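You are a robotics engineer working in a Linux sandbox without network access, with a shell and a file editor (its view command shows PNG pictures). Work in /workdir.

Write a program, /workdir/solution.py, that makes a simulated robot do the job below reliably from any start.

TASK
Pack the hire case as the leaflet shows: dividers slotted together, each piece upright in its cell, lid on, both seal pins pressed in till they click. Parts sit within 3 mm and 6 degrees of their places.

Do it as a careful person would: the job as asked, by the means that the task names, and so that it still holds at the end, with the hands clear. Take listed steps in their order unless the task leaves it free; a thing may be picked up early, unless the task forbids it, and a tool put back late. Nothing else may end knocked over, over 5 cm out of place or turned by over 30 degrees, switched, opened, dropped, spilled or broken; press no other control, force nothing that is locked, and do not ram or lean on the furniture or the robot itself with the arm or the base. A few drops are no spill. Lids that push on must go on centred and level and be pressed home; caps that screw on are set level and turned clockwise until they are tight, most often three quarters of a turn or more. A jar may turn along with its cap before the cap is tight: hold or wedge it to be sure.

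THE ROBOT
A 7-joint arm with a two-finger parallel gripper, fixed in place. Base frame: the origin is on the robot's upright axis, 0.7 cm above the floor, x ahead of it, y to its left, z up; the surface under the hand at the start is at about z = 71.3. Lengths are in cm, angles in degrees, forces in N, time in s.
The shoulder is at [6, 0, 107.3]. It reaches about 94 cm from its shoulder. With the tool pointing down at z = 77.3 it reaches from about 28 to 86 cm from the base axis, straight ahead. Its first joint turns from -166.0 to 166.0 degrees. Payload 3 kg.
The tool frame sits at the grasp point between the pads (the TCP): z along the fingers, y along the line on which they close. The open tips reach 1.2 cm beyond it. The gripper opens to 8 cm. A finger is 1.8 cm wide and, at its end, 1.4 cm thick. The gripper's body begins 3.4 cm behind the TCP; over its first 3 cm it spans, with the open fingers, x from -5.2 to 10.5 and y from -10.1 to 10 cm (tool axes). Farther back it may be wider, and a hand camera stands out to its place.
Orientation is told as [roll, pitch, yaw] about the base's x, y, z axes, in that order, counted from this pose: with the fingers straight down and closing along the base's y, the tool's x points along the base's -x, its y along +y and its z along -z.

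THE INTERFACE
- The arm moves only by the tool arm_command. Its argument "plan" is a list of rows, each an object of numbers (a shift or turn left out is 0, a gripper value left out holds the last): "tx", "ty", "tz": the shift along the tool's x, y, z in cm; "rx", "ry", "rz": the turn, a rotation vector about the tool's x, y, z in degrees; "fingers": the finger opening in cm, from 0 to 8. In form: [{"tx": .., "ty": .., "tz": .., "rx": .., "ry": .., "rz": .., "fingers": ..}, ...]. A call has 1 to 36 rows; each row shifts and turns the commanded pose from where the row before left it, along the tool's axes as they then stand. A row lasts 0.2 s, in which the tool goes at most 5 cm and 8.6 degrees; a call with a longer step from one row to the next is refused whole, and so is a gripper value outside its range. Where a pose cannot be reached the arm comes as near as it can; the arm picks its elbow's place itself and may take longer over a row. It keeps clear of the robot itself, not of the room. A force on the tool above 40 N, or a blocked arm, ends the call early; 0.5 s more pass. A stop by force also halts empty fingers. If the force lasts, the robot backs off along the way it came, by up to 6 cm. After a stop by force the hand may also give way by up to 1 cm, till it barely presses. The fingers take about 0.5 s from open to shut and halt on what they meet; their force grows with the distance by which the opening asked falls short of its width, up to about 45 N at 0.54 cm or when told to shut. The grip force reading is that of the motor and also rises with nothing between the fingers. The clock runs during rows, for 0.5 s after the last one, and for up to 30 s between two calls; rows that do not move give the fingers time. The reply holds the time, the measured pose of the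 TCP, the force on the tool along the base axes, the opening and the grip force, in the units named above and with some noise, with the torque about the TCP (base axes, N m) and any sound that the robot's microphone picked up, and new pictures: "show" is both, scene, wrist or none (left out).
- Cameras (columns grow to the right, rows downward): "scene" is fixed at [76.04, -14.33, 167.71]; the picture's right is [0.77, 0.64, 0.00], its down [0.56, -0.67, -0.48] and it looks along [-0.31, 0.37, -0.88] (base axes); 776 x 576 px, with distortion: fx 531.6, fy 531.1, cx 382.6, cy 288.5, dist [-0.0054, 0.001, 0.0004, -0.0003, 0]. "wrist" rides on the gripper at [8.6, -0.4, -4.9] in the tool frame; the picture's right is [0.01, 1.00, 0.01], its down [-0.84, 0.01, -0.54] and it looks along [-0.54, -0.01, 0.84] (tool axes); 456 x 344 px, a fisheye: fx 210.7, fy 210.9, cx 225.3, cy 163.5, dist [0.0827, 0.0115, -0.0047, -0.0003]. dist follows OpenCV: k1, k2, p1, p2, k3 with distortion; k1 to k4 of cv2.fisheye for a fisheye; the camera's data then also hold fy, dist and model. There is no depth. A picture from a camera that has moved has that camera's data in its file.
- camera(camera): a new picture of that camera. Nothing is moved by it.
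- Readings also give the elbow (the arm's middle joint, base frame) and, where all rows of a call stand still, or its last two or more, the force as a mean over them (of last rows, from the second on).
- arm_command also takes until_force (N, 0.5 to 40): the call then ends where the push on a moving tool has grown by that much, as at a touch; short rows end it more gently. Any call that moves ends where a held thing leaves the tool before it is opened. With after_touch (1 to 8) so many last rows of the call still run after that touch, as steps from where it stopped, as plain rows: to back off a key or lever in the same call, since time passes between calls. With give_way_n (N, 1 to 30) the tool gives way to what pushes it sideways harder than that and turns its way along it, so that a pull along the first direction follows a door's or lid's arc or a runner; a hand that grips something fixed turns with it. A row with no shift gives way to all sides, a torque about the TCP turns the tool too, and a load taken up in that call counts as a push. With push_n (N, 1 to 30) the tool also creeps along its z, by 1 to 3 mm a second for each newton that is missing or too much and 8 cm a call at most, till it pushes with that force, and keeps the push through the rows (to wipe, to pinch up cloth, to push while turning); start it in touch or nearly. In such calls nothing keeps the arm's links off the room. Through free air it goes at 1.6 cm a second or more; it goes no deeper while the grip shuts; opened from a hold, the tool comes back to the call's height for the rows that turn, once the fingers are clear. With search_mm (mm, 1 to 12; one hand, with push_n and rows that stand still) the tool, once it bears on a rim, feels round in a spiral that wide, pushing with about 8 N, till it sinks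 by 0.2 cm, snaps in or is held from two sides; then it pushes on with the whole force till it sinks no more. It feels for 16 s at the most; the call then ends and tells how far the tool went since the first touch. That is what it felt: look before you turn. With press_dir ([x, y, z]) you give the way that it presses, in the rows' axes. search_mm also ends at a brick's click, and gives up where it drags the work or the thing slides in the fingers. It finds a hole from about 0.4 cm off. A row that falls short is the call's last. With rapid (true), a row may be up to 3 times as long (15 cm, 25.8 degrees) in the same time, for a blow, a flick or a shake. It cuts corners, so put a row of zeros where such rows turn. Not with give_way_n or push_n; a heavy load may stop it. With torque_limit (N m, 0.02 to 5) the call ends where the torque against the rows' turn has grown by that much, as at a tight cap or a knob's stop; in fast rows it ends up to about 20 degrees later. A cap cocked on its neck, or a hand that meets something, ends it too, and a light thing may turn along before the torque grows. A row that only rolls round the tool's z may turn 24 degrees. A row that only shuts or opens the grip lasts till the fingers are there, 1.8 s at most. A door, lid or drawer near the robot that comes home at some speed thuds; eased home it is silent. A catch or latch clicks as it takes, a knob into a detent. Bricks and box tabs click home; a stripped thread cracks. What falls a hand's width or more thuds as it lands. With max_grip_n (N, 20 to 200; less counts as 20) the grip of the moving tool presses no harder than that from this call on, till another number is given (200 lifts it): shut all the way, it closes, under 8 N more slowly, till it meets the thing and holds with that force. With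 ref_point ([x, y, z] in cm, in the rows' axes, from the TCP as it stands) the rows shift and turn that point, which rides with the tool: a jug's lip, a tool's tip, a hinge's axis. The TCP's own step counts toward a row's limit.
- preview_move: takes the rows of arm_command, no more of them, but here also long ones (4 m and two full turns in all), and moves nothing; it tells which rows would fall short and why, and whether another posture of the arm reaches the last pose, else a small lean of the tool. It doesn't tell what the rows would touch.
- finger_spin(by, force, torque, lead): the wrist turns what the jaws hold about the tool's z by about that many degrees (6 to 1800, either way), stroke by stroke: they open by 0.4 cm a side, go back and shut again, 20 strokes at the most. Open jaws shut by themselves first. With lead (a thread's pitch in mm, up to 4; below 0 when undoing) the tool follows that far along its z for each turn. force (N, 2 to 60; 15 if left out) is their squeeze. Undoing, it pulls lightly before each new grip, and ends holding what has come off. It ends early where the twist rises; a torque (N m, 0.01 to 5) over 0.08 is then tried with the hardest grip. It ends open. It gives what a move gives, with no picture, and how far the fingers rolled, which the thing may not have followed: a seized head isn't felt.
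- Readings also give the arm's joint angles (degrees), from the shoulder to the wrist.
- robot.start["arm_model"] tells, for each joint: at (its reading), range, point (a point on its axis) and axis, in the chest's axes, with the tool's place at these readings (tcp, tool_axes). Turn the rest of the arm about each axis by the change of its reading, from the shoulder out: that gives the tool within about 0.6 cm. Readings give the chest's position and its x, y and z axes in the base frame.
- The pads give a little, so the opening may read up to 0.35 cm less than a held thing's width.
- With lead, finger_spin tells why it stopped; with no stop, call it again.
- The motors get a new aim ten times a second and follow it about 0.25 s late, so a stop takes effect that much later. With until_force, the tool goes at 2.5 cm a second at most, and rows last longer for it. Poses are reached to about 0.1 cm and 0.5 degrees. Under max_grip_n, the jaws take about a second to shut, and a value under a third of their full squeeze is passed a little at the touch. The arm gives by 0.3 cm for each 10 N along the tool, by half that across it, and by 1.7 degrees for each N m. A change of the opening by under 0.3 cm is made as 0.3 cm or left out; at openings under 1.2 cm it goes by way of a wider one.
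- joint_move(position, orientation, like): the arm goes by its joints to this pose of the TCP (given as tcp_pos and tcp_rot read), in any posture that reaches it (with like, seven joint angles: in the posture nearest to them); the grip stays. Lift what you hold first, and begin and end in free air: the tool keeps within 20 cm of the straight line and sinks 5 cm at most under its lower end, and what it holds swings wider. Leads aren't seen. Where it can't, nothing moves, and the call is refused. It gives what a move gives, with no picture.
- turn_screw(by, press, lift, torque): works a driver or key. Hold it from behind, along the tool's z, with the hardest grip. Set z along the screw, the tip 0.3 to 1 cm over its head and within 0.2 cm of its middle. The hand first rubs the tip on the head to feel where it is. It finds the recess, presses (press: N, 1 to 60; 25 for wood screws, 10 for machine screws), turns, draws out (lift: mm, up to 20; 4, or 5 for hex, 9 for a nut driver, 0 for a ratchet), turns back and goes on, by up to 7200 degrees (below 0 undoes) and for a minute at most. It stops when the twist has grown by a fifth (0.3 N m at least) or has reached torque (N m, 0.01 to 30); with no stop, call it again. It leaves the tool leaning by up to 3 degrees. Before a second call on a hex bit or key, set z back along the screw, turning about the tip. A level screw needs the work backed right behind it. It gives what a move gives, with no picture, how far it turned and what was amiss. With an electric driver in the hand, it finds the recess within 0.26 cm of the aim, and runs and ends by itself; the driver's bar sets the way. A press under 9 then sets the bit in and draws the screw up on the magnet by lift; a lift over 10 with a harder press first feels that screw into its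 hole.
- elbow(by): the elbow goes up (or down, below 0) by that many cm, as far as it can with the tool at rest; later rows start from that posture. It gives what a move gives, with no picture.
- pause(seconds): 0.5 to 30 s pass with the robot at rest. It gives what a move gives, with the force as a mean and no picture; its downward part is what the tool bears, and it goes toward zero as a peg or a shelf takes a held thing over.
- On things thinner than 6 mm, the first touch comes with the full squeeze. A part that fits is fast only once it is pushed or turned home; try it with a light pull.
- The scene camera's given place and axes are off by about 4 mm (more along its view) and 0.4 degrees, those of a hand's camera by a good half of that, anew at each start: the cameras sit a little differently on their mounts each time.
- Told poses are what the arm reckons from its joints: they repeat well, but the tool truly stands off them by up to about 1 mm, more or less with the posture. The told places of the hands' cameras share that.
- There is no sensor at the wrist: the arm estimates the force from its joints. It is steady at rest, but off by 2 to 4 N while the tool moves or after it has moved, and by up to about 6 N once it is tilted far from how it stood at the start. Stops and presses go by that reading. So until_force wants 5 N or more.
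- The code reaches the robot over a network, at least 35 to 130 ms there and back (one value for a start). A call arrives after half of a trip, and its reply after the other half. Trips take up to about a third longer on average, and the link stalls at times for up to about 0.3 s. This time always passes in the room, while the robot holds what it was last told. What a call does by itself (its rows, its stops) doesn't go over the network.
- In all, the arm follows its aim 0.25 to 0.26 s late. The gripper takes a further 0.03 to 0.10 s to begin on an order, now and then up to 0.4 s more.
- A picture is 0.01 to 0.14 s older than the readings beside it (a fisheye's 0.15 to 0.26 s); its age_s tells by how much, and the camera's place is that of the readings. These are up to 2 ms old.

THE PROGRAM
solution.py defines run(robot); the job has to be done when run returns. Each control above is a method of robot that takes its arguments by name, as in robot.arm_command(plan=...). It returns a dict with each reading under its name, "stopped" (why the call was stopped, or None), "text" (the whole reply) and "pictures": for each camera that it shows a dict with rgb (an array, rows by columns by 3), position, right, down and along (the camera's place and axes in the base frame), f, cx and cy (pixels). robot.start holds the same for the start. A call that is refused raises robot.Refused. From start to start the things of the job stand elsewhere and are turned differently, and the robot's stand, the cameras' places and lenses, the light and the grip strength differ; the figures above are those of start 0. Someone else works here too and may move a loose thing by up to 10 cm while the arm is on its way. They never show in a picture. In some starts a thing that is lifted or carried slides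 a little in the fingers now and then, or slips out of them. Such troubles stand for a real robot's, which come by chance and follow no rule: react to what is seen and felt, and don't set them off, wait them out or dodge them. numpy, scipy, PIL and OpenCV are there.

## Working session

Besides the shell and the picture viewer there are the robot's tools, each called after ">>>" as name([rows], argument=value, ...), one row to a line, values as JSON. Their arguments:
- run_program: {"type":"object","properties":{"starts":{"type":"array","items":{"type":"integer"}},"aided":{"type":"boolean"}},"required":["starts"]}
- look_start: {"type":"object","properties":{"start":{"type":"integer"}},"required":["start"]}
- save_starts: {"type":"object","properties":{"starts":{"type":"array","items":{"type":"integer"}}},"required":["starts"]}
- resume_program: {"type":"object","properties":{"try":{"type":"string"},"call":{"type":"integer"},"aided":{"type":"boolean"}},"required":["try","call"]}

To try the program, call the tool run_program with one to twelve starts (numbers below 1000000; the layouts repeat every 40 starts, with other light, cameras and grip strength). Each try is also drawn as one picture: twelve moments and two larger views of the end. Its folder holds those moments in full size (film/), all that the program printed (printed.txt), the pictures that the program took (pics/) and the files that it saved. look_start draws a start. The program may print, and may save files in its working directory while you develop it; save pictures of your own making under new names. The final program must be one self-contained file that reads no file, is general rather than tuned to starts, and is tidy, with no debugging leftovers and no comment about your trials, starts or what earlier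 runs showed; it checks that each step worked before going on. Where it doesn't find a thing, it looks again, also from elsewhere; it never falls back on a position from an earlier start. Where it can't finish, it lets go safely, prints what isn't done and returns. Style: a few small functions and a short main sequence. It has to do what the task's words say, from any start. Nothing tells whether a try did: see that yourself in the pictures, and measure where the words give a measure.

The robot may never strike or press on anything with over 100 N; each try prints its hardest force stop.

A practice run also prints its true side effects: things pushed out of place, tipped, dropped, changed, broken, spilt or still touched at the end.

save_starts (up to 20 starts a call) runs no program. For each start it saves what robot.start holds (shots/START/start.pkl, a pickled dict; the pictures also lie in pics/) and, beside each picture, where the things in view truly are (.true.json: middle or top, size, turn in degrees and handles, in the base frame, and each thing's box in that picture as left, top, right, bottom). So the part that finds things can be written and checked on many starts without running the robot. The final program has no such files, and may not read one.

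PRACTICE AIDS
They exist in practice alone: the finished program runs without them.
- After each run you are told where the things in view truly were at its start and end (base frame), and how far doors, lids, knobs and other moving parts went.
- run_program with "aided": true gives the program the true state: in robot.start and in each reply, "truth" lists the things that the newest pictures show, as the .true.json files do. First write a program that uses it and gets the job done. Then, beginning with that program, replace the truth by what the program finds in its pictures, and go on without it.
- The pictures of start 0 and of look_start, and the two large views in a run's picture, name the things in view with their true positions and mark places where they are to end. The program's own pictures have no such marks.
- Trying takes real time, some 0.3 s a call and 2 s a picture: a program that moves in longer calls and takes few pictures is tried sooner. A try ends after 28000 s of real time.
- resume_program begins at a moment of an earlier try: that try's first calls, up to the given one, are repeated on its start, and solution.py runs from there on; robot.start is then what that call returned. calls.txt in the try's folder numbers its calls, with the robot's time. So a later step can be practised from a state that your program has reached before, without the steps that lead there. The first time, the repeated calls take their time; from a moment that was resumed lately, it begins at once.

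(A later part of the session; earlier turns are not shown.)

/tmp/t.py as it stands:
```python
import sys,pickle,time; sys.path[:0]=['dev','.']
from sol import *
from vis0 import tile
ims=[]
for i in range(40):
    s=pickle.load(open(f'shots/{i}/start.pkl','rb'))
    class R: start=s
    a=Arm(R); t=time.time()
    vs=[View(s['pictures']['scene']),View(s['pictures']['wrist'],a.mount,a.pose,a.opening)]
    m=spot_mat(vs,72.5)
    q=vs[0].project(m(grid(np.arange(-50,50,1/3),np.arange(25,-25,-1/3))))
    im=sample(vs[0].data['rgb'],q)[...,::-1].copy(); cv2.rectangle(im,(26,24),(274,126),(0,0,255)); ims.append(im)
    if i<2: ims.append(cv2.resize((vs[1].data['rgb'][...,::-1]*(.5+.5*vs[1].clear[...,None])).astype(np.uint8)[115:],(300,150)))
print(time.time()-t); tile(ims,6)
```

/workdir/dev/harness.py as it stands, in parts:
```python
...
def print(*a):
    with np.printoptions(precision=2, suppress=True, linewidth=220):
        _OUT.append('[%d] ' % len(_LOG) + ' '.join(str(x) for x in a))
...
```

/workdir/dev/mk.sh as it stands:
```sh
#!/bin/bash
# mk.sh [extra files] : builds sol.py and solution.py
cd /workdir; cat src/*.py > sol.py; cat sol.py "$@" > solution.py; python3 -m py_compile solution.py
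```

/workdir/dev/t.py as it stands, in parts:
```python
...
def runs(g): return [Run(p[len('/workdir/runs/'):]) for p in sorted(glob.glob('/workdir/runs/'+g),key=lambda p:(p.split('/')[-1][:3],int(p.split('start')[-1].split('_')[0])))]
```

```bash
cd /workdir && cat src/h_cups.py src/i_lid.py src/j_pins.py src/z_main.py
```

```text
# ---------------------------------------------------------------- step 3: the pieces

CUP_PLACES = ([(VOTIVE, x, 0) for x in (-9, -3, 3, 9)] + [(SHOT, x, y) for y in (6, -6) for x in (-3, 3)]
              + [(POT, x, y) for y in (6, -6) for x in (-9, 9)])
PLAIN = 0.39        # the support from which there is no doubt about a cup
TABLE_SPOTS = ((-30, -15), (-8, -17), (14, -17), (36, -17), (36, 6), (16, 8), (-8, 8))
OUTER_SPOTS = ((8, 17), (30, 19), (48, 18), (48, 0), (47, -19), (24, -7))


def examine_cup(bench, hint):
    """The cup that close views make of a doubtful one, or None. A lying one is looked at from both ends as well."""
    kind, scale, middle = hint.kind, bench.scale, bench.ground(hint.pose([0, 0, 3 * (lean(hint.pose) > 45)]))
    views = [bench.look_at(middle + 2 * Z, 21, yaw, 25) for yaw in (-60, 45, 150)]
    cups = [fit_standing(views, kind, Pose(middle), bench.mat, scale)]
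    if kind is SHOT:
        other_way = fit_glass(views, lambda steps: reverse(cups[0].pose, kind, scale).shifted(flat(steps)), scale)
        cups.append(replace(other_way, support=other_way.support - 0.04))
    for lain in islice(lying_hints(views, kind, middle + grid(*[np.arange(-3, 3, 0.3)] * 2), scale), 1):
        cups.append(fit_lying(views, kind, lain.pose, scale))
    print("  examined", kind.name, bench.case.local(middle)[:2], round(lean(hint.pose)), round(hint.support, 2), [(round(lean(c.pose)), round(wrap(heading(c.pose.R[:, 2]) - bench.case.yaw)), round(float(c.support), 2)) for c in cups])  #D
    cup = max((cup for cup in cups if cup.support > (0.38 if lean(cup.pose) > 45 else 0.28)), key=lambda cup: cup.support, default=None)
    if cup and on_its_side(cup.pose):
        ends = [Pose(cup.pose([0, 0, 3]), turn((heading(cup.pose.R[:, 2]) + yaw) * Z)) for yaw in (0, 180)]
        cup = fit_lying(views + [bench.look_along(end, 21, 42) for end in ends], kind, cup.pose, scale)
        print("  ends", bench.case.local(cup.pose.p), round(lean(cup.pose)), round(wrap(heading(cup.pose.R[:, 2]) - bench.case.yaw)), round(float(cup.support), 2))  #D
        return cup if cup.support > 0.42 else None
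    return cup


def collect_cups(bench, views):
    """Lists the loose cups: the plain ones and, while some are missing, doubtful and lying ones. Returns whether all are there."""
    scale, complete = bench.scale, True
    spots = bench.case(grid(np.arange(-40, 56, 0.4), np.arange(-27, 28, 0.4), -0.2))
    upright, bench.cups = find_cups(views, spots, bench.mat, scale), []
    for kind in KINDS:
        missing = 4 - sum(packed is kind for packed, _, _ in bench.packed)
        hints = chain([cup for cup in upright if cup.kind is kind], islice(lying_hints(views, kind, spots, scale), 12))
        others = [cup for cup in upright if cup.kind is not kind and cup.support > PLAIN]
        while missing and (cup := next(hints, None)):
            loose = outside(*bench.case.local(cup.pose([0, 0, 3]))[:2], scale * RIM) > 1
            if loose and all(apart(cup.pose, other.pose) > 3.8 for other in others + bench.cups):
                if cup.support > PLAIN and lean(cup.pose) < 45 or (cup := examine_cup(bench, cup)):
                    bench.cups.append(cup)
                    missing -= cup.support > PLAIN
        complete &= not missing
    print("cups", [(c.kind.name[:2], *bench.case.local(c.pose.p)[:2].round(1).tolist(), round(lean(c.pose)), round(float(c.support), 2)) for c in bench.cups])  #D
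    return complete


def survey_cups(bench):
    views = []
    for spots in (TABLE_SPOTS, OUTER_SPOTS):
        views += [bench.look_at(bench.at(x, y).p, 27) for x, y in spots]
        if collect_cups(bench, views):
            break


def survey_table(bench):
    survey_cups(bench)
    survey_pins(bench, 2)


def side_grip(x, z, yaw, pitch):
    """The tool's pose in the frame of a round thing on its side; at yaw 0 the pitch leans the hand towards +z."""
    return Pose(np.array([x, 0, z]), lying(X, 0).R.T @ hand(yaw, pitch))


def standing_grasps(cup, scale):
    """Grasps of the part that stands out of the case. A leaning hand reaches farther, most when it stays short."""
    lowest = scale * (RIM[2] - FLOOR) + 0.25
    for pitch, short in [(pitch, 0) for pitch in (0, 15, -15, 28, -28, 40)] + [(44, 0.4), (48, 0.8), (54, 1.3)]:
        height = lowest + TIP * np.cos(np.radians(pitch)) + FINGER_WIDTH / 2 * np.sin(np.radians(abs(pitch)))
        for yaw, slack in product(range(0, 360, 15), (2.6, 1.0)):
            grip = Pose((height - short / 2) * Z + short * towards(yaw), hand(yaw, pitch))
            yield Grasp(cup.pose, grip, 2 * scale * CUP_RADIUS, slack, abs(pitch) / 12 + 3 * short + DETOUR * (short > 1), cup)


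def lying_grasps(cup, scale, in_the_open):
    """Grasps of a lying cup. A hand that leans far over its mouth can stand it up; any other can only move it."""
    righting = [(0, 52, 6), (180, -30, 6.5), (180, -20, 7.5)] * int(in_the_open)
    moving = [(yaw, pitch, DETOUR + abs(pitch) / 20) for yaw, pitch in product((0, 180), (0, 20, -15, 40, 55))]
    for (yaw, pitch, cost), slack in product(righting + moving, (2.6, 1.0)):
        grip = side_grip(0.2, scale * cup.kind.height - 1.8, yaw, pitch)
        yield Grasp(cup.pose, grip, 2 * scale * (CUP_RADIUS - 0.1), slack, cost, cup)


def laying_grasps(cup, scale):
    """Grasps of a cup that is upside down, by which it can be laid on its side."""
    for yaw, slack in product(range(0, 360, 15), (2.6, 1.0)):
        frame = cup.pose.nudged([0, 0, 0, 0, 0, yaw])
        yield Grasp(frame, side_grip(0.2, 2.0, 0, -30), 2 * scale * (CUP_RADIUS - 0.1), slack, DETOUR, cup)


def cup_grasps(bench, cup):
    """Which end of a lying cup is its foot is sure only where nothing hides that end."""
    if not on_its_side(cup.pose):
        return (standing_grasps if lean(cup.pose) < 90 else laying_grasps)(cup, bench.scale)
    cloud = bench.obstacles(but=cup)
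    return lying_grasps(cup, bench.scale, norm(cloud - cup.pose([0, 0, -1.5]) - 2 * Z).min() > 2)


def choose_cup(bench, kind):
    """The handiest grasp of a cup of this kind or, where there is no room for any, of the nearest other cup."""
    if not any(cup.kind is kind for cup in bench.cups):
        survey_table(bench)
    wanted = [cup for cup in bench.cups if cup.kind is kind]
    if not wanted:
        raise Trouble(f"no {kind.name} is to be seen")
    with suppress(NoRoom):
        return bench.choose([grasp for cup in wanted for grasp in cup_grasps(bench, cup)], 1.2)
    others = {cup: min(apart(cup.pose, one.pose) for one in wanted) for cup in bench.cups if cup not in wanted}
    return bench.choose([replace(grasp, cost=grasp.cost + distance / 2) for cup, distance in others.items() if distance < 16
                         for grasp in cup_grasps(bench, cup)], 1.2)


def pick_cup(bench, grasp):
    """Closes on a cup after a look whether it is still there."""
    kind = grasp.thing.kind
    view = bench.look_from(bench.above(grasp.pose, 13), fingers=grasp.opening)
    if kind is SHOT and not on_its_side(grasp.frame):
        fit = fit_glass([view], lambda steps: grasp.frame.shifted(flat(steps)), bench.scale)
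    else:
        level = (0, 0.3, 0.3) if on_its_side(grasp.frame) else (0.3, 0.3)
        fit = refine([view], grasp.frame, cup_model(kind, bench.scale), level, (5, 3, 2))
    print(kind.name, bench.case.local(grasp.frame.p), round(lean(grasp.frame)), "grasp", polar(grasp.pose)[[1, 3, 4, 5]].round(), grasp.slack, "relook", (fit.pose.p - grasp.frame.p)[:2], round(fit.support, 2))  #D
    if fit.support < 0.22 or norm(fit.pose.p - grasp.frame.p) > 0.7:
        raise Trouble(f"the {kind.name} has moved")
    bench.take(replace(grasp, frame=fit.pose))
    bench.cups.remove(grasp.thing)
    bench.draw_in(kind.height if on_its_side(grasp.frame) else CUP_RADIUS)


def take_cup(bench, kind):
    """Gets a cup of this kind into the hand, first standing it up or clearing the way where that is needed."""
    for _ in range(8):
        grasp = choose_cup(bench, kind)
        pick_cup(bench, grasp)
        upright, detour = lean(grasp.frame) < 45, grasp.cost >= DETOUR
        if grasp.thing.kind is kind and upright and not detour:
            return bench.lift()
        attitude = LYING[0] if detour and not upright else Pose(0 * Z)
        place = bench.put_aside(list(islice(cup_grasps(bench, replace(grasp.thing, pose=attitude)), 0, 6, 2)))
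        cup = examine_cup(bench, replace(grasp.thing, pose=place))
        bench.cups = bench.cups + [cup] if cup else []
    raise Trouble(f"no {kind.name} can be made to stand ready")


def diagonal(bench, grasp, foot):
    """The grasp, moved to a cup in a cell and turned so that the fingers come between its neighbours."""
    across = heading(grasp.grip.R[:, 1]) - bench.case.yaw
    frames = [Pose(foot + 0.5 * Z, turn((yaw - across) * Z)) for yaw in (45, 135, 225, 315)]
    best = bench.choose([replace(grasp, frame=frame, slack=1.2) for frame in frames], 1.0, -0.4)
    return replace(best, frame=Pose(foot, best.frame.R))


def bring_cup(bench, kind, x, y):
    take_cup(bench, kind)
    put = diagonal(bench, bench.held, bench.at(x, y, FLOOR).p)
    bench.go(bench.above(put.pose, 13), lowest=13)
    if bench.set_down(put.frame) > 2:
        raise Trouble(f"the {kind.name} doesn't go into its cell")
    bench.release()


def cup_is_in(bench, kind, x, y):
    """Looks into a cell and centres the cup that stands there."""
    for tolerance in (0.14, 0.16, 0.19, 0.23, 0.28):
        view = bench.look_at(bench.at(x, y, kind.height).p, 14, polar(bench.arm.aim)[3], 0)
        bench.track_case([view])
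        cell = bench.at(x, y, FLOOR)
        guesses = [cell] + [cell.shifted(0.45 * towards(yaw)) for yaw in range(0, 360, 60)]
        fit = best_fit([view], guesses, mouth_model(kind, bench.scale), (0.3, 0.3), (4, 3, 2))
        rim = edge_pixels(view, fit.pose(bench.scale * edges_along(ring(CUP_RADIUS, kind.height - 0.06), 0.2)))
        print("  seen", cell.local(fit.pose.p)[:2], round(fit.support, 2), round(alignment(view, *rim).mean(), 2))  #D
        if fit.support + alignment(view, *rim).mean() < 1.1:
            return False
        bench.packed.add((kind, x, y))
        if norm(fit.pose.p - cell.p) < tolerance:
            return True
        grasp = diagonal(bench, next(cup_grasps(bench, Cup(kind, fit.pose))), fit.pose.p)
        bench.go(grasp.pose.shifted(4 * Z), fingers=grasp.opening)
        bench.take(grasp)
        bench.set_down(Pose(cell.p, grasp.frame.R))
        bench.release()
    raise Trouble(f"the {kind.name} doesn't stay in the middle of its cell")


def pack_cups(bench):
    survey_cups(bench)
    for place in CUP_PLACES:
        persist(bench, bring_cup, cup_is_in, *place)


# ---------------------------------------------------------------- step 4: the lid

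LID_DOUBT = (0.3, 0.3, 0.3, 2, 2, 1)


def lid_grasps(lid, scale):
    """Grasps of the handle by its sides or, less good, by its ends."""
    for yaw, pitch in product((0, 90, 180, 270), (3, 12, -12, 24, 36)):
        grip = Pose((scale * (LID[2] + 0.5) + TIP) * Z, hand(yaw, pitch))
        by_ends = yaw in (90, 270)
        yield Grasp(lid, grip, 2 * scale * HANDLE[0 if by_ends else 1], 2.4, abs(pitch) / 12 + 4 * by_ends)


def take_lid(bench):
    """Lifts the lid by its handle, first drawing its tab out from under the case's ledge."""
    arm, scale = bench.arm, bench.scale
    views = locate_lid(bench)
    grasp = bench.choose(lid_grasps(bench.lid, scale), 0.3)
    views.append(bench.look_from(bench.above(grasp.pose, 15), fingers=8))
    fit = refine(views, bench.lid, lid_model(scale), (0.3, 0.3, 0.1, 0.5, 0.5, 1), (3, 2))
    if refine(views[-1:], fit.pose, lid_model(scale), (0.1, 0.1), (2,)).support < 0.4:
        raise Trouble("the lid has moved")
    bench.go(bench.above(grasp.pose, 11), fingers=grasp.opening)
    bench.take(replace(grasp, frame=fit.pose))
    away = 3 * unit(flat(fit.pose.p - bench.case.p)) * (bench.case.local(fit.pose.p)[2] < 1)
    bench.lid = bench.held.frame = fit.pose.shifted(away)
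    for step in (0.8 * Z, away + 0.2 * Z, 4 * Z):
        arm.feel(within_reach(arm.aim.shifted(step)), 10)
    bench.go(bench.above(arm.aim, 20))


def bring_lid(bench):
    bench.track_case([bench.look_at(bench.case([0, 0, 4]), 22, yaw) for yaw in (-80, 80)])
    take_lid(bench)
    places = [bench.at(0, 0, LEDGE[2], yaw) for yaw in (0, 180)]
    place = min(places, key=lambda place: abs(wrap(place.yaw - bench.load().yaw)) / 90 + strain(place @ bench.held.grip))
    bench.go((place @ bench.held.grip).shifted(7 * Z), lowest=20)
    if not bench.seat(place, 0.7):
        bench.let_go()
        for cup in CUP_PLACES:
            cup_is_in(bench, *cup)
        raise Trouble("the lid doesn't go on")
    bench.release(2.4)


def lid_is_on(bench):
    place = bench.at(0, 0, LEDGE[2])
    views = [bench.look_at(bench.case([0, 0, 6]), 22, yaw) for yaw in (90, 0)]
    fit = refine(views, place, lid_model(bench.scale), LID_DOUBT, (5, 3, 2))
    print("  lid on", place.local(fit.pose.p), turn_vector(place.R.T @ fit.pose.R), round(fit.support, 2))  #D
    if fit.support > 0.55:
        bench.lid = fit.pose
    return fit.support > 0.55 and norm(fit.pose.p - place.p) < 0.5 and lean(fit.pose) < 1.8


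def close_case(bench):
    persist(bench, bring_lid, lid_is_on)


# ---------------------------------------------------------------- step 5: the pins

TAB_TOP = LUG[2] + TAB_THICKNESS
PIN_SPOTS = ((-8, -17), (14, -17), (-30, -17), (-8, 10), (16, 8), (36, 6), (36, -17), (-30, 6))


def slant_grasp(pin, scale, slack=3.0):
    """The grasp of a lying pin with the hand leaning over its head, so that it can be stood on its tip."""
    return Grasp(pin, side_grip(0.6, 1.1, 0, 50), 2 * scale * HEAD_RADIUS, slack, 0, pin)


def moving_grasps(pin, scale):
    """Grasps of a lying pin from all sides, each centred on what comes between the pads."""
    points = pin(np.vstack(pin_solids(scale) + [ring(SHANK_RADIUS, z, 6) for z in np.arange(-2, 0, 0.3)]))
    head = pin([0, 0, 0.6])
    for aside, pitch in product(range(0, 360, 15), range(-24, 45, 4)):
        yaw = heading(pin.R[:, 2]) + aside
        x, y, _ = Pose(head, turn(yaw * Z)).local(points).T
        low, high = np.percentile(y[np.abs(x) < FINGER_WIDTH / 2 + 0.2], [0, 100])
        pose = Pose(head + (low + high) / 2 * towards(yaw + 90) + min(0.5 + abs(pitch) / 150, 0.7) * Z, hand(yaw, pitch))
        cost = 2 + abs(wrap(aside, 90)) / 20 + abs(wrap(aside, 180)) / 60 + abs(pitch) / 20
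        for slack, rise in ((1.6, 0), (0.8, 0), (1.6, 0.45)):
            yield Grasp(pin, pin.inverse() @ pose.shifted(rise * Z), high - low, slack, cost + 4 * rise, pin)


def tipping_grasps(pin, scale):
    """Grasps of a pin that stands on its head. Their frame lies flat once the pin is sure to fall on its side."""
    tilted = Pose(0.45 * X, turn(-20 * Y))
    holds = [(side_grip(0.3, -0.1, 0, -45), HEAD_RADIUS, 2), (side_grip(0.2, -2.3, 180, 76), SHANK_RADIUS, 3)]
    for yaw, (grip, radius, cost) in product(range(0, 360, 15), holds):
        yield Grasp(pin.nudged([0, 0, 0, 0, 0, yaw]) @ tilted.inverse(), tilted @ grip, 2 * scale * radius, 1.6, cost, pin)


def pin_grasps(bench, pin):
    if lean(pin) > 150:
        return list(tipping_grasps(pin, bench.scale))
    lies_flat = abs(lean(pin) - 90) < 2 and not -1.2 < past_mat(pin.p, bench.mat, bench.scale) < 4.5
    return [slant_grasp(pin, bench.scale, slack) for slack in (3.0, 1.6) if lies_flat] + list(moving_grasps(pin, bench.scale))


def examine_pin(bench, head):
    """The pose of the pin whose head is near the point, from two close views, or None."""
    views = [bench.look_at(head, 18, yaw, 14) for yaw in (-20, 100)]
    spots = red_spots(views, head + grid(*[np.arange(-4, 4, 0.2)] * 2))
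    if not len(spots):
        return None
    fit = fit_pin(views, min(spots, key=lambda spot: norm(spot - head)), bench.mat, bench.scale)
    print("pin", bench.case.local(fit.pose.p), round(wrap(heading(fit.pose.R[:, 2]) - bench.case.yaw)), round(lean(fit.pose)), round(fit.support, 2))  #D
    return fit.pose if fit.support > 0.58 else None


def survey_pins(bench, count):
    """Looks over the table, first where pins were last, until it has found that many loose ones."""
    places, bench.pins = [bench.case.local(pin.p)[:2] for pin in bench.pins] + list(PIN_SPOTS), []
    for x, y in places:
        area = bench.at(x, y)
        spots = red_spots([bench.look_at(area.p, 27)], area(grid(*[np.arange(-17, 17, 0.25)] * 2, 1.0)))
        for head in spots[outside(*bench.case.local(spots).T[:2], bench.scale * LUG) > 0.5][:4]:
            if all(norm(head - pin.p) > 2.5 for pin in bench.pins) and (pin := examine_pin(bench, head)):
                bench.pins.append(pin)
            if len(bench.pins) == count:
                return


def pick_pin(bench, grasp):
    """Closes on a pin after a look whether it is still there."""
    pin = grasp.thing
    view = bench.look_from(bench.above(grasp.pose, 9.5), fingers=grasp.opening)
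    fit = refine([view], pin, pin_model(bench.scale), (0.3, 0.3) if lean(pin) > 150 else (0, 0.3, 0.3, 5), (5, 3, 2))
    print("  grasp", grasp.grip.p, polar(grasp.pose).round(), round(grasp.width, 1), grasp.slack, round(grasp.cost, 1), "relook", pin.local(fit.pose.p), round(fit.support, 2))  #D
    if fit.support < 0.4:
        raise Trouble("the pin has moved")
    bench.take(replace(grasp, frame=fit.pose @ pin.inverse() @ grasp.frame))
    bench.pins = [other for other in bench.pins if other is not pin]
    bench.draw_in(SHANK_LENGTH)


def secure_pins(bench):
    """Moves the pins that a jolt may roll off the mat's edge, and those that the packed case would shut off."""
    level = lying(bench.scale * Z, 0)
    for pin in list(bench.pins):
        if abs(past_mat(pin([0, 0, 0.5]), bench.mat, bench.scale)) < 0.7 or bench.case.local(pin.p)[1] > RIM[1]:
            survey_store(bench)
            with suppress(Trouble):
                pick_pin(bench, bench.choose(moving_grasps(pin, bench.scale), 0.6, -0.5))
                bench.pins.append(bench.put_aside([slant_grasp(level, bench.scale), replace(bench.held, frame=level)]))
            bench.let_go()


def take_pin(bench, count):
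    """Gets one of that many pins into the slanting hand, first laying it elsewhere where there is no room for that."""
    for _ in range(5):
        survey_pins(bench, count)
        if not bench.pins:
            raise Trouble("no loose pin is to be seen")
        grasp = bench.choose([grasp for pin in bench.pins for grasp in pin_grasps(bench, pin)], 0.6, -0.5)
        pick_pin(bench, grasp)
        if grasp.cost == 0:
            return bench.lift()
        laid = bench.put_aside([slant_grasp(lying(bench.scale * Z, 0), bench.scale)])
        bench.pins, count = [laid], 1
    raise Trouble("the pin doesn't stay where it is laid")


def track_lid(bench):
    """Updates the closed case's pose where its lid shows that it has moved."""
    place = bench.at(0, 0, LEDGE[2])
    views = [bench.look_at(bench.case([0, 0, 6]), distance, yaw) for distance, yaw in ((22, 90), (26, 0))]
    fit = best_fit(views, [place, find_lid(views, place.p, bench.scale).pose], lid_model(bench.scale), LID_DOUBT, (5, 3, 2))
    print("  lid at", place.local(fit.pose.p), round(wrap(fit.pose.yaw - place.yaw, 180), 2), round(fit.support, 2))  #D
    if fit.support < 0.45:
        raise Trouble("the closed case isn't to be seen")
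    shift, yaw = flat(place.local(fit.pose.p)), wrap(fit.pose.yaw - place.yaw, 180)
    if norm(shift) > 0.16 or abs(yaw) > 0.6:
        bench.case, bench.lid = bench.case.nudged([*shift, 0, 0, yaw]), fit.pose


def bring_pin(bench, side):
    """Stands a pin in the hole of a tab, with the hand leaning away from the case."""
    track_lid(bench)
    take_pin(bench, 2 if side < 0 else 1)
    seats = [(bench.at(side * HOLE_X, 0, TAB_TOP + 1, 90 - 90 * side + by), abs(by) / 30) for by in range(-60, 61, 15)]
    put = bench.choose([replace(bench.held, frame=seat, slack=0, cost=cost) for seat, cost in seats], 0.3)
    bench.go(put.pose.shifted(8 * Z))
    if not bench.seat(put.frame, 0.45):
        raise Trouble("the pin doesn't go into its hole")
    bench.release(2)


def pin_is_in(bench, side):
    """Looks whether a pin stands in the tab, and presses it home."""
    seat = bench.at(side * HOLE_X, 0, TAB_TOP, 90 - 90 * side)
    view = bench.look_along(seat.nudged([0, 0, 0, 0, 0, 180 - 20 * side]), 16, 25)
    fit = best_fit([view], [seat.shifted(z * Z) for z in (0, 0.7, 1.4)], head_model(bench.scale), (0.2, 0.2, 0.4), (5, 3, 2))
    print("  seen", seat.local(fit.pose.p), round(fit.support, 2))  #D
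    if fit.support < 0.5:
        return False
    left, sound = bench.press(seat.shifted(bench.scale * HEAD_HEIGHT * Z), max(seat.local(fit.pose.p)[2], 0.8), 30)
    if "snap" not in sound and "click" not in sound and left > 0.15:
        raise Trouble("the pin doesn't click home")
    return left > -0.6


def seal_case(bench):
    for side in (-1, 1):
        persist(bench, bring_pin, pin_is_in, side)


# ---------------------------------------------------------------- the job

def persist(bench, bring, is_in, *place, tries=10):
    """Brings a part to its place until it is seen to be there. After trouble, it looks at everything afresh."""
    trouble = None
    for _ in range(tries):
        try:
            if trouble:
                bench.let_go()
            else:
                bring(bench, *place)
            if is_in(bench, *place):
                return bench.tried.clear()
            trouble = None
        except Trouble as error:
            print("TROUBLE", error)  #D
            trouble = bench.last_trouble = error
        bench.cups = []
    raise Trouble(bench.last_trouble)


def withdraw(bench):
    """Leaves the hand empty and clear of the work."""
    for _ in range(3):
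        with suppress(Trouble):
            bench.let_go()
            return bench.go(bench.above(bench.arm.aim, 25))


def run(robot):
    bench = Bench(robot)
    steps = {"finding the parts": study_table, "dividers": pack_dividers, "pieces": pack_cups,
             "lid": close_case, "seal pins": seal_case}
    try:
        for name, step in list(steps.items()):
            step(bench)
            del steps[name]
        print("The case is packed and sealed.")
    except Trouble as trouble:
        print(f"Stopped because {trouble}. Not done: {', '.join(steps)}.")
    if bench.mat:
        bench.let_go(); bench.case and bench.look_at(bench.case([0, 0, 4]), 30)  #D
        withdraw(bench)
```

```bash
cd /workdir && grep -n -B6 -A8 "out of reach" runs/041_start91/out.txt | cut -c1-220; sed -n 70,84p runs/041_start91/calls.txt | cut -c1-200
```

```text
10-[42] store [-31.05   2.07  -0.19] [(23.4, -31.2, -9.4, 0.0), (23.4, -32.3, -11.9, 0.0), (17.4, -31.2, -14.7, 0.0), (17.4, -31.2, -17.4, 0.0), (17.4, -33.0, -21.0, 0.0)] 5
11-[45] divider 23.4 grasp [1.68 0.   3.36] 0.75 relook [ 0.   -0.03  0.  ] 0.96
12-[60]   down [0.01 0.02 0.02] [0.1  0.1  0.01] 0.29
13-[64]   seen [-0.02 -0.   -0.07] [0.   0.   0.11] 0.94
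14-[66] lid [-31.09   2.    -0.19] -1 0.7 0.8
15-[71] store [-31.09   2.    -0.19] [(23.4, -31.2, -9.4, 0.0), (17.4, -31.3, -14.8, 0.0), (17.4, -31.3, -17.4, 0.0), (17.4, -33.0, -21.1, 0.0)] 4
16:[77] TROUBLE a pose is out of reach
17-[81]   down [ 0.03 -0.07  0.11] [-0.47 -0.2  -0.39] 1.39
18-[86]   seen [ 0.14 -0.12  0.82] [0.   1.75 1.62] 0.18
19-[93] cups [('vo', 20.4, -18.0, 0, 0.76), ('vo', 38.0, -12.8, 0, 0.76), ('vo', 36.6, 2.4, 0, 0.75), ('vo', 19.9, 3.4, 0, 0.74), ('sa', 28.4, -10.0, 0, 0.87), ('sa', 21.7, 9.6, 0, 0.8), ('sa', 31.2, 12.0, 0, 0.74), ('sa
20-[96] pin [20.02 -9.12  1.03] -137 90 0.92
21-[98] pin [  3.63 -25.78   0.43] -176 90 0.91
22-[100] lid [-31.02   2.19  -0.2 ] -1 0.8 0.76
23-[105] store [-31.02   2.19  -0.2 ] [(23.4, -31.2, -9.3, 0.0), (17.4, -31.3, -14.6, 0.0), (17.4, -31.3, -17.3, 0.0), (17.4, -33.1, -21.0, 0.0)] 4
24-[108] divider 23.4 grasp [-9.78  0.    3.36] 0.75 relook [0.05 0.04 0.  ] 0.88
70 243.0 s arm_command
71 246.1 s preview_move
72 250.5 s arm_command
73 252.7 s arm_command
74 254.6 s arm_command
75 258.1 s arm_command
76 260.0 s arm_command
77 261.3 s arm_command
78 263.3 s arm_command
79 265.4 s arm_command
80 268.4 s arm_command
81 270.1 s arm_command
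82 271.7 s arm_command
83 272.9 s arm_command
84 277.4 s arm_command
```

```bash
cd /workdir && dev/mk.sh dev/harness.py && cat dev/harness.py && cat dev/sum.py dev/acc.py; df -h /workdir | tail -1
```

```text
# ---- dev harness
import pickle as _pk, traceback as _tb, sys as _sys, time as _time, builtins as _b
_LOG = []; _OUT = []; LIMIT = globals().get("LIMIT", 1500)
def print(*a):
    with np.printoptions(precision=2, suppress=True, linewidth=220):
        _OUT.append('[%d] ' % len(_LOG) + ' '.join(str(x) for x in a))
def _slim(o):
    o = dict(o); o['pictures'] = {k: {a: b for a, b in p.items() if a != 'rgb'} for k, p in (o.get('pictures') or {}).items()}
    return o
class _Spy:
    def __init__(s, r):
        s._r = r; s.start = r.start; s.Refused = r.Refused; _LOG.append(('start', {}, _slim(r.start), ''))
    def __getattr__(s, name):
        def call(**kw):
            if len(_LOG) > LIMIT: raise RuntimeError("call limit")
            o = getattr(s._r, name)(**kw)
            st = [f.name for f in _tb.extract_stack()]; st = st[st.index('run') + 2:-1]
            _LOG.append((name, kw, _slim(o), '/'.join(st)))
            return o
        return call
_run = run
def run(robot):
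    t0 = _time.process_time()
    try:
        _run(_Spy(robot))
    except Exception:
        _OUT.append(_tb.format_exc()); _b.print(_OUT[-1][-500:])
    finally:
        _OUT.append('cpu %.0f calls %d pics %d' % (_time.process_time() - t0, len(_LOG), sum(len(l[2]['pictures']) for l in _LOG)))
        _pk.dump(_LOG, open('log.pkl', 'wb')); open('out.txt', 'w').write('\n'.join(_OUT) + '\n'); _b.print(_OUT[-1])
import sys,glob,re
for f in sorted(glob.glob('/workdir/runs/%s/out.txt'%sys.argv[1]),key=lambda f:(f.split('/')[-2][:3],int(re.search(r'start(\d+)',f).group(1)))):
    L=open(f).read().splitlines(); print('==',f.split('/')[-2],L[-1])
    n=0
    for l in L[:-1]:
        if re.search('TROUBLE|caught|track again|Stopped|Error|pressed.*None',l):
            n+=1
            if n<12: print('  ',l[:150])
exec(open('/workdir/dev/td.py').read())
def acc(T,s):
    D=[t for t in T if 'divider' in t['name']]; c=np.mean([t['centre'] for t in D],0)
    yaw=np.mean([wrap(t['yaw']-D[0]['yaw'],90) for t in D])+D[0]['yaw']; F=Pose(c,turn(yaw*Z))
    E=[norm([wrap(p[0]-3*s,6*s),wrap(p[1],6*s)]) for t in T if t not in D for p in [F.local(np.array(t['centre']))]]
    return len(T),'max %.2f'%max(E),'tilt',max(t['tilt'] for t in T),'dz %.1f'%np.ptp([t['centre'][2] for t in D])
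for r in runs(sys.argv[1]):
    if not hasattr(r,"scale"): print(r.path[14:],"no cal"); continue
    T=[l[2]['truth'] for l in r.L if len(l[2].get('truth') or [])>=16]
    txt=open(r.path+'/out.txt').read()
    print(r.path[14:],acc(T[-1],r.scale) if T else '','snaps',sum('snap' in str(l[2].get('heard')) for l in r.L),'thuds',sum('thud' in str(l[2].get('heard')) for l in r.L),'sealed' in txt, sorted({(round(float(a)),round(float(b))) for a,b,c in re.findall(r'\] pin \[ *(\S+) +(\S+).* (\S+)\n',txt[:txt.find('floor')]) if float(c)>.58}))
/dev/vda        252G  8.1G   74G  10% /
```

```bash
cd /workdir && cat > /tmp/q.py <<'E'
exec(open('/workdir/dev/td.py').read())
r=list(runs('041_start91'))[0]
for i in range(70,83):
    n,kw,o,st=r.L[i]
    print(i,n,st[-50:],len(kw.get('plan',[])),o.get('tcp_pos'),o.get('tcp_rot'),o.get('joint angles'),o.get('width'))
    if i in(71,76): print(o['text'][:600])
E
python3 /tmp/q.py; grep -c "out of reach" runs/03[2-9]_*/out.txt runs/04*/out.txt | grep -v ":0"
```

```text
70 arm_command re/look_along/look_at/look_from/go/follow/_command 6 [-6.8, 61.61, 87.66] [0.1, 24.1, 46.1] [72.0, 39.9, 29.7, 95.3, 0.3, 64.0, 51.9] 8.0
71 preview_move rsist/bring_divider/take_divider/choose/can_follow 21 None None None None
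every row is in reach
72 arm_command _divider/take_divider/slide_lid/go/follow/_command 19 [10.51, 78.45, 84.49] [0.7, 3.1, 135.8] [74.2, 68.7, 28.6, 46.7, -29.9, 72.6, -39.3] 3.6
73 arm_command er/slide_lid/take/reach/lower/feel/follow/_command 8 [10.55, 78.42, 80.84] [0.7, 3.2, 135.8] [74.8, 72.3, 27.7, 45.2, -30.2, 70.4, -39.5] 3.6
74 arm_command er/slide_lid/take/reach/lower/feel/follow/_command 7 [10.44, 78.43, 78.75] [0.7, 3.2, 135.8] [75.6, 74.9, 27.2, 43.0, -30.3, 69.6, -39.8] 3.6
75 arm_command ivider/slide_lid/take/close/close_on/grip/_command 10 [10.48, 78.47, 78.79] [0.2, 3.2, 135.7] [75.5, 74.5, 27.0, 43.9, -30.6, 68.9, -39.3] 1.39
76 arm_command ivider/take_divider/slide_lid/feel/follow/_command 7 [11.43, 79.25, 78.79] [0.4, 3.3, 135.8] [80.2, 82.3, 23.3, 27.1, -26.4, 75.4, -44.1] 1.39
clock: 260.0
tcp_pos: [11.43, 79.25, 78.79]
tcp_rot: [0.4, 3.3, 135.8]
ft_force: [0.2, 0.2, -1.7]
wrist_torque: [-0.06, -0.19, 0.05]
width: 1.39
grasp_force: 18.0
joint angles: [80.2, 82.3, 23.3, 27.1, -26.4, 75.4, -44.1]
elbow: [8.29, 32.39, 103.99]
out of reach, approached as far as the arm can: row 6 (row 6: the arm is stretched; short by 0.4 cm and 0.0 degrees)
joints allow a turn about the tool's z of: [170.0, -160.0]
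chest position: [-0.0, 0.02, 107.3]
chest axes: [[1.0, 0.0, 0.0], [0.0, 1.0, 0.0], [0.0, 0.0, 1.0]]
77 arm_command ividers/persist/let_go/put_back/go/follow/_command 3 [10.43, 78.36, 85.51] [1.1, 3.4, 135.2] [77.2, 66.7, 21.7, 46.5, -22.6, 72.9, -40.9] 1.39
78 arm_command et_go/put_back/set_down/lower/feel/follow/_command 7 [10.43, 78.45, 82.12] [1.0, 3.6, 135.2] [78.0, 70.5, 20.9, 44.3, -23.1, 71.3, -41.0] 1.39
79 arm_command et_go/put_back/set_down/lower/feel/follow/_command 7 [10.53, 78.36, 80.01] [0.9, 3.2, 135.2] [77.8, 71.9, 20.8, 44.9, -23.2, 68.9, -40.9] 1.39
80 arm_command let_go/put_back/set_down/sink/feel/follow/_command 14 [10.46, 78.47, 78.9] [0.2, 3.0, 135.2] [78.0, 72.8, 20.4, 45.0, -23.5, 67.4, -40.6] 1.39
81 arm_command pack_dividers/persist/let_go/release/grip/_command 4 [10.45, 78.38, 78.85] [0.8, 3.0, 135.5] [78.0, 73.3, 20.6, 44.1, -23.2, 68.2, -41.2] 3.8
82 arm_command iders/persist/let_go/release/shift/follow/_command 5 [10.43, 78.38, 81.95] [0.8, 3.0, 135.5] [77.4, 69.5, 21.1, 46.7, -22.9, 69.5, -41.0] 3.8
runs/032_start62/out.txt:1
runs/033_start65/out.txt:1
runs/036_start71/out.txt:13
runs/041_start91/out.txt:1
```

```bash
cd /workdir && cat dev/sub.py; grep -l Traceback runs/0[34]*/out.txt; cat > dev/final.py <<'E'
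import glob,ast,re
src=''.join(open(f).read() for f in sorted(glob.glob('/workdir/src/*.py')))
out=''.join(l for l in src.splitlines(True) if not l.rstrip().endswith('#D'))
open('/workdir/dev/final_solution.py','w').write(out)
tree=ast.parse(out)
names=[n.id for n in ast.walk(tree) if isinstance(n,ast.Name) and isinstance(n.ctx,ast.Load)]+[n.attr for n in ast.walk(tree) if isinstance(n,ast.Attribute) and isinstance(n.ctx,ast.Load)]
used=set(names)
for n in ast.walk(tree):
    if isinstance(n,(ast.FunctionDef,ast.ClassDef)) and n.name not in used and not n.name.startswith('__') and n.name!='run': print('unused def',n.name)
    if isinstance(n,(ast.Import,ast.ImportFrom)):
        for a in n.names:
            if (a.asname or a.name) not in used: print('unused import',a.name)
    if isinstance(n,ast.FunctionDef):
        st={x.id for x in ast.walk(n) if isinstance(x,ast.Name) and isinstance(x.ctx,ast.Store)}|{a.arg for a in n.args.args}
        ld={x.id for x in ast.walk(n) if isinstance(x,ast.Name) and isinstance(x.ctx,ast.Load)}
        if st-ld-{'_'}: print('unused var',n.name,st-ld-{'_'})
for n in tree.body:
    if isinstance(n,ast.Assign):
        for x in ast.walk(n):
            if isinstance(x,ast.Name) and isinstance(x.ctx,ast.Store) and x.id not in used: print('unused const',x.id)
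L=out.splitlines(); print(len(L),'lines; over 120:',sum(len(l)>120 for l in L),'prints:',sum('print(' in l for l in L))
E
python3 dev/final.py; grep -v '#D$' -n src/*.py | awk -F: '{l=$0; sub(/^[^:]*:[^:]*:/,"",l); if (length(l)>120) print $0}' | cut -c5-
```

```text
def sub(p,a,b,n=1):
    p='/workdir/src/'+p if '/' not in p else p
    s=open(p).read(); assert a in s,(p,a); open(p,'w').write(s.replace(a,b,n))
def cut(p,a,b,new):
    """replaces from a up to (not including) b; b None = the end"""
    p='/workdir/src/'+p; s=open(p).read(); i=s.index(a); j=len(s) if b is None else s.index(b,i+1); open(p,'w').write(s[:i]+new+s[j:])
runs/033_start66/out.txt
runs/034_start57/out.txt
runs/036_start71/out.txt
unused var differs {'zoom'}
unused var feature {'shown'}
2257 lines; over 120: 33 prints: 2
a_fit.py:157:        guesses = np.vstack([best, np.repeat(best, 12, 0) + share * random.normal(size=(12 * kept, len(spread))) * spread])
c_cups.py:50:    outline = np.concatenate([near * (eye - low)[..., 2:], near * (high - eye)[..., 2:], grazing * one, grazing * one], -1) > 0
c_cups.py:89:        near = (norm(flat(eye)) < np.minimum(1.1 * eye[..., 2], 27)) & view.shows(view.project(places + 3 * axes[..., 2]))
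c_cups.py:98:            lines = cv2.dilate(np.tanh(cv2.morphologyEx(image / 1.5, cv2.MORPH_TOPHAT, np.ones((9, 9)))), np.ones((3, 3)))
c_cups.py:128:    """The poses of cups that stand on the spots: on the mat, widened by the margin, on the table or leaning on its edge."""
c_cups.py:134:    return Pose(flat(spots) + (mat.p[2] - MAT_THICKNESS * (past > 0) + foot * sine) * Z, tilts.reshape(spots.shape + (3,)))
c_cups.py:164:        return fit_glass(views, lambda steps: standing(pose.p + steps, mat, scale, steps[..., 2].clip(-0.5, 0.5)), scale)
d_parts.py:56:    return np.ma.array(np.tanh(cv2.morphologyEx(image, cv2.MORPH_TOPHAT, np.ones((9, 9))) / 0.35), mask=~view.shows(pixels))
d_parts.py:69:    """The upright dividers in a range round a pose, by their top edges. Either end rests at one of the given heights."""
d_parts.py:166:    """The lid within about 15 cm of a spot: a plain rectangle with the handle in its middle, maybe propped on something."""
d_parts.py:177:    propped = [pose.nudged([0, 0, z, *towards(yaw)[:2] * z * [6, 4], 0]) for z in (0.7, 1.5) for yaw in range(0, 360, 90)]
e_bench.py:8:TUBES = np.vstack([ring(0.8, z, 12) + [x, -12.1, 0] for x in (-3.38, 3.38) for z in (0.6, 1.2, 1.8, 2.45)])     # so are these
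e_bench.py:9:FENCE = np.array([(side * x, y, z) for side, x, y, z in product((1, -1), range(57, 79, 3), range(-36, 45, 3), range(1, 20, 3))
e_bench.py:34:    finger = [(0.9, FINGER_THICKNESS, (-0.5, TIP)), (1.0, 1.8, (-1.2, -0.5)), (1.1, 2.3, (-2, -1.2)), (1.1, 2.7, (-3.7, -2))]
e_bench.py:299:        """Sets the thing in the hand down on a free spot with room for one of the next grasps, whose frame tells its attitude."""
e_bench.py:306:        place = self.choose([replace(grasp, frame=at, cost=grasp.cost + cost) for at, cost in places for grasp in then], 2).frame
f_case.py:72:    fit = refine(views, bench.case.shifted(rise), case_model(bench.scale), (0.3, 0.3, 0, 0, 0, 1, 0.01, *MOUNT_DOUBT), (3, 2, 2))
g_dividers.py:52:        others = [d for d in bench.dividers if d.fallen or across(spot, d) > 2.5 or any(across(d.pose, old) < 0.4 for old in kept)]
g_dividers.py:78:            cost = inside / 8 + 2 * hindered + at_slot + 0.3 / slack + 2 * shove_cost(bench, divider.pose, side * x, inside)
g_dividers.py:151:    """Nudges the lower edge of a divider that lies on the lid's handle off it, and pushes that edge in until it stands."""
g_dividers.py:235:        grasp = bench.choose(chain(lid_moves(bench, dividers), *((scoops if d.fallen else pinches)(bench, d) for d in dividers)), 0.6)
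g_dividers.py:239:        beyond = abs(grasp.grip.p[0]) - bench.scale * divider.length / 2 + (SCOOP_FROM_END if divider.fallen else PINCH_FROM_END)
g_dividers.py:309:        guesses = [place.nudged([0, 0, z, 0, side * heading([length / 2, z]), 0]) for z in (0, 0.5, 1, 1.7) for side in (0, 1, -1)]
h_cups.py:23:    cup = max((cup for cup in cups if cup.support > (0.38 if lean(cup.pose) > 45 else 0.28)), key=lambda cup: cup.support, default=None)
h_cups.py:33:    """Lists the loose cups: the plain ones and, while some are missing, doubtful and lying ones. Returns whether all are there."""
h_cups.py:77:            yield Grasp(cup.pose, grip, 2 * scale * CUP_RADIUS, slack, abs(pitch) / 12 + 3 * short + DETOUR * (short > 1), cup)
h_cups.py:114:    return bench.choose([replace(grasp, cost=grasp.cost + distance / 2) for cup, distance in others.items() if distance < 16
i_lid.py:38:    place = min(places, key=lambda place: abs(wrap(place.yaw - bench.load().yaw)) / 90 + strain(place @ bench.held.grip))
j_pins.py:22:        pose = Pose(head + (low + high) / 2 * towards(yaw + 90) + min(0.5 + abs(pitch) / 150, 0.7) * Z, hand(yaw, pitch))
j_pins.py:33:        yield Grasp(pin.nudged([0, 0, 0, 0, 0, yaw]) @ tilted.inverse(), tilted @ grip, 2 * scale * radius, 1.6, cost, pin)
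j_pins.py:40:    return [slant_grasp(pin, bench.scale, slack) for slack in (3.0, 1.6) if lies_flat] + list(moving_grasps(pin, bench.scale))
j_pins.py:111:    fit = best_fit(views, [place, find_lid(views, place.p, bench.scale).pose], lid_model(bench.scale), LID_DOUBT, (5, 3, 2))
j_pins.py:136:    fit = best_fit([view], [seat.shifted(z * Z) for z in (0, 0.7, 1.4)], head_model(bench.scale), (0.2, 0.2, 0.4), (5, 3, 2))
```

```bash
cd /workdir && for f in runs/033_start66 runs/034_start57 runs/036_start71; do grep -A40 Traceback $f/out.txt | tail -6 | cut -c1-160; done; cp -r src src_v041
```

```text
  File "solution.py", line 2123, in run
    bench.let_go(); bench.look_at(bench.case([0, 0, 4]), 30)  #D
                                  ~~~~~~~~~~^^^^^^^^^^^
TypeError: 'NoneType' object is not callable

cpu 1 calls 10 pics 10
  File "solution.py", line 288, in __init__
    self.eye = self.pose.local(np.array(robot.start["pictures"]["wrist"]["position"]))
                                        ~~~~~~~~~~~~~~~~~~~~~~~^^^^^^^^^
KeyError: 'wrist'

cpu 0 calls 1 pics 0
    ~~~~~~~~~~~~~~~~^^
  File "solution.py", line 342, in _check_stop
    raise Trouble(self.reply["stopped"] or "a pose is out of reach")
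<run_path>.Trouble: a pose is out of reach

cpu 42 calls 480 pics 149
```

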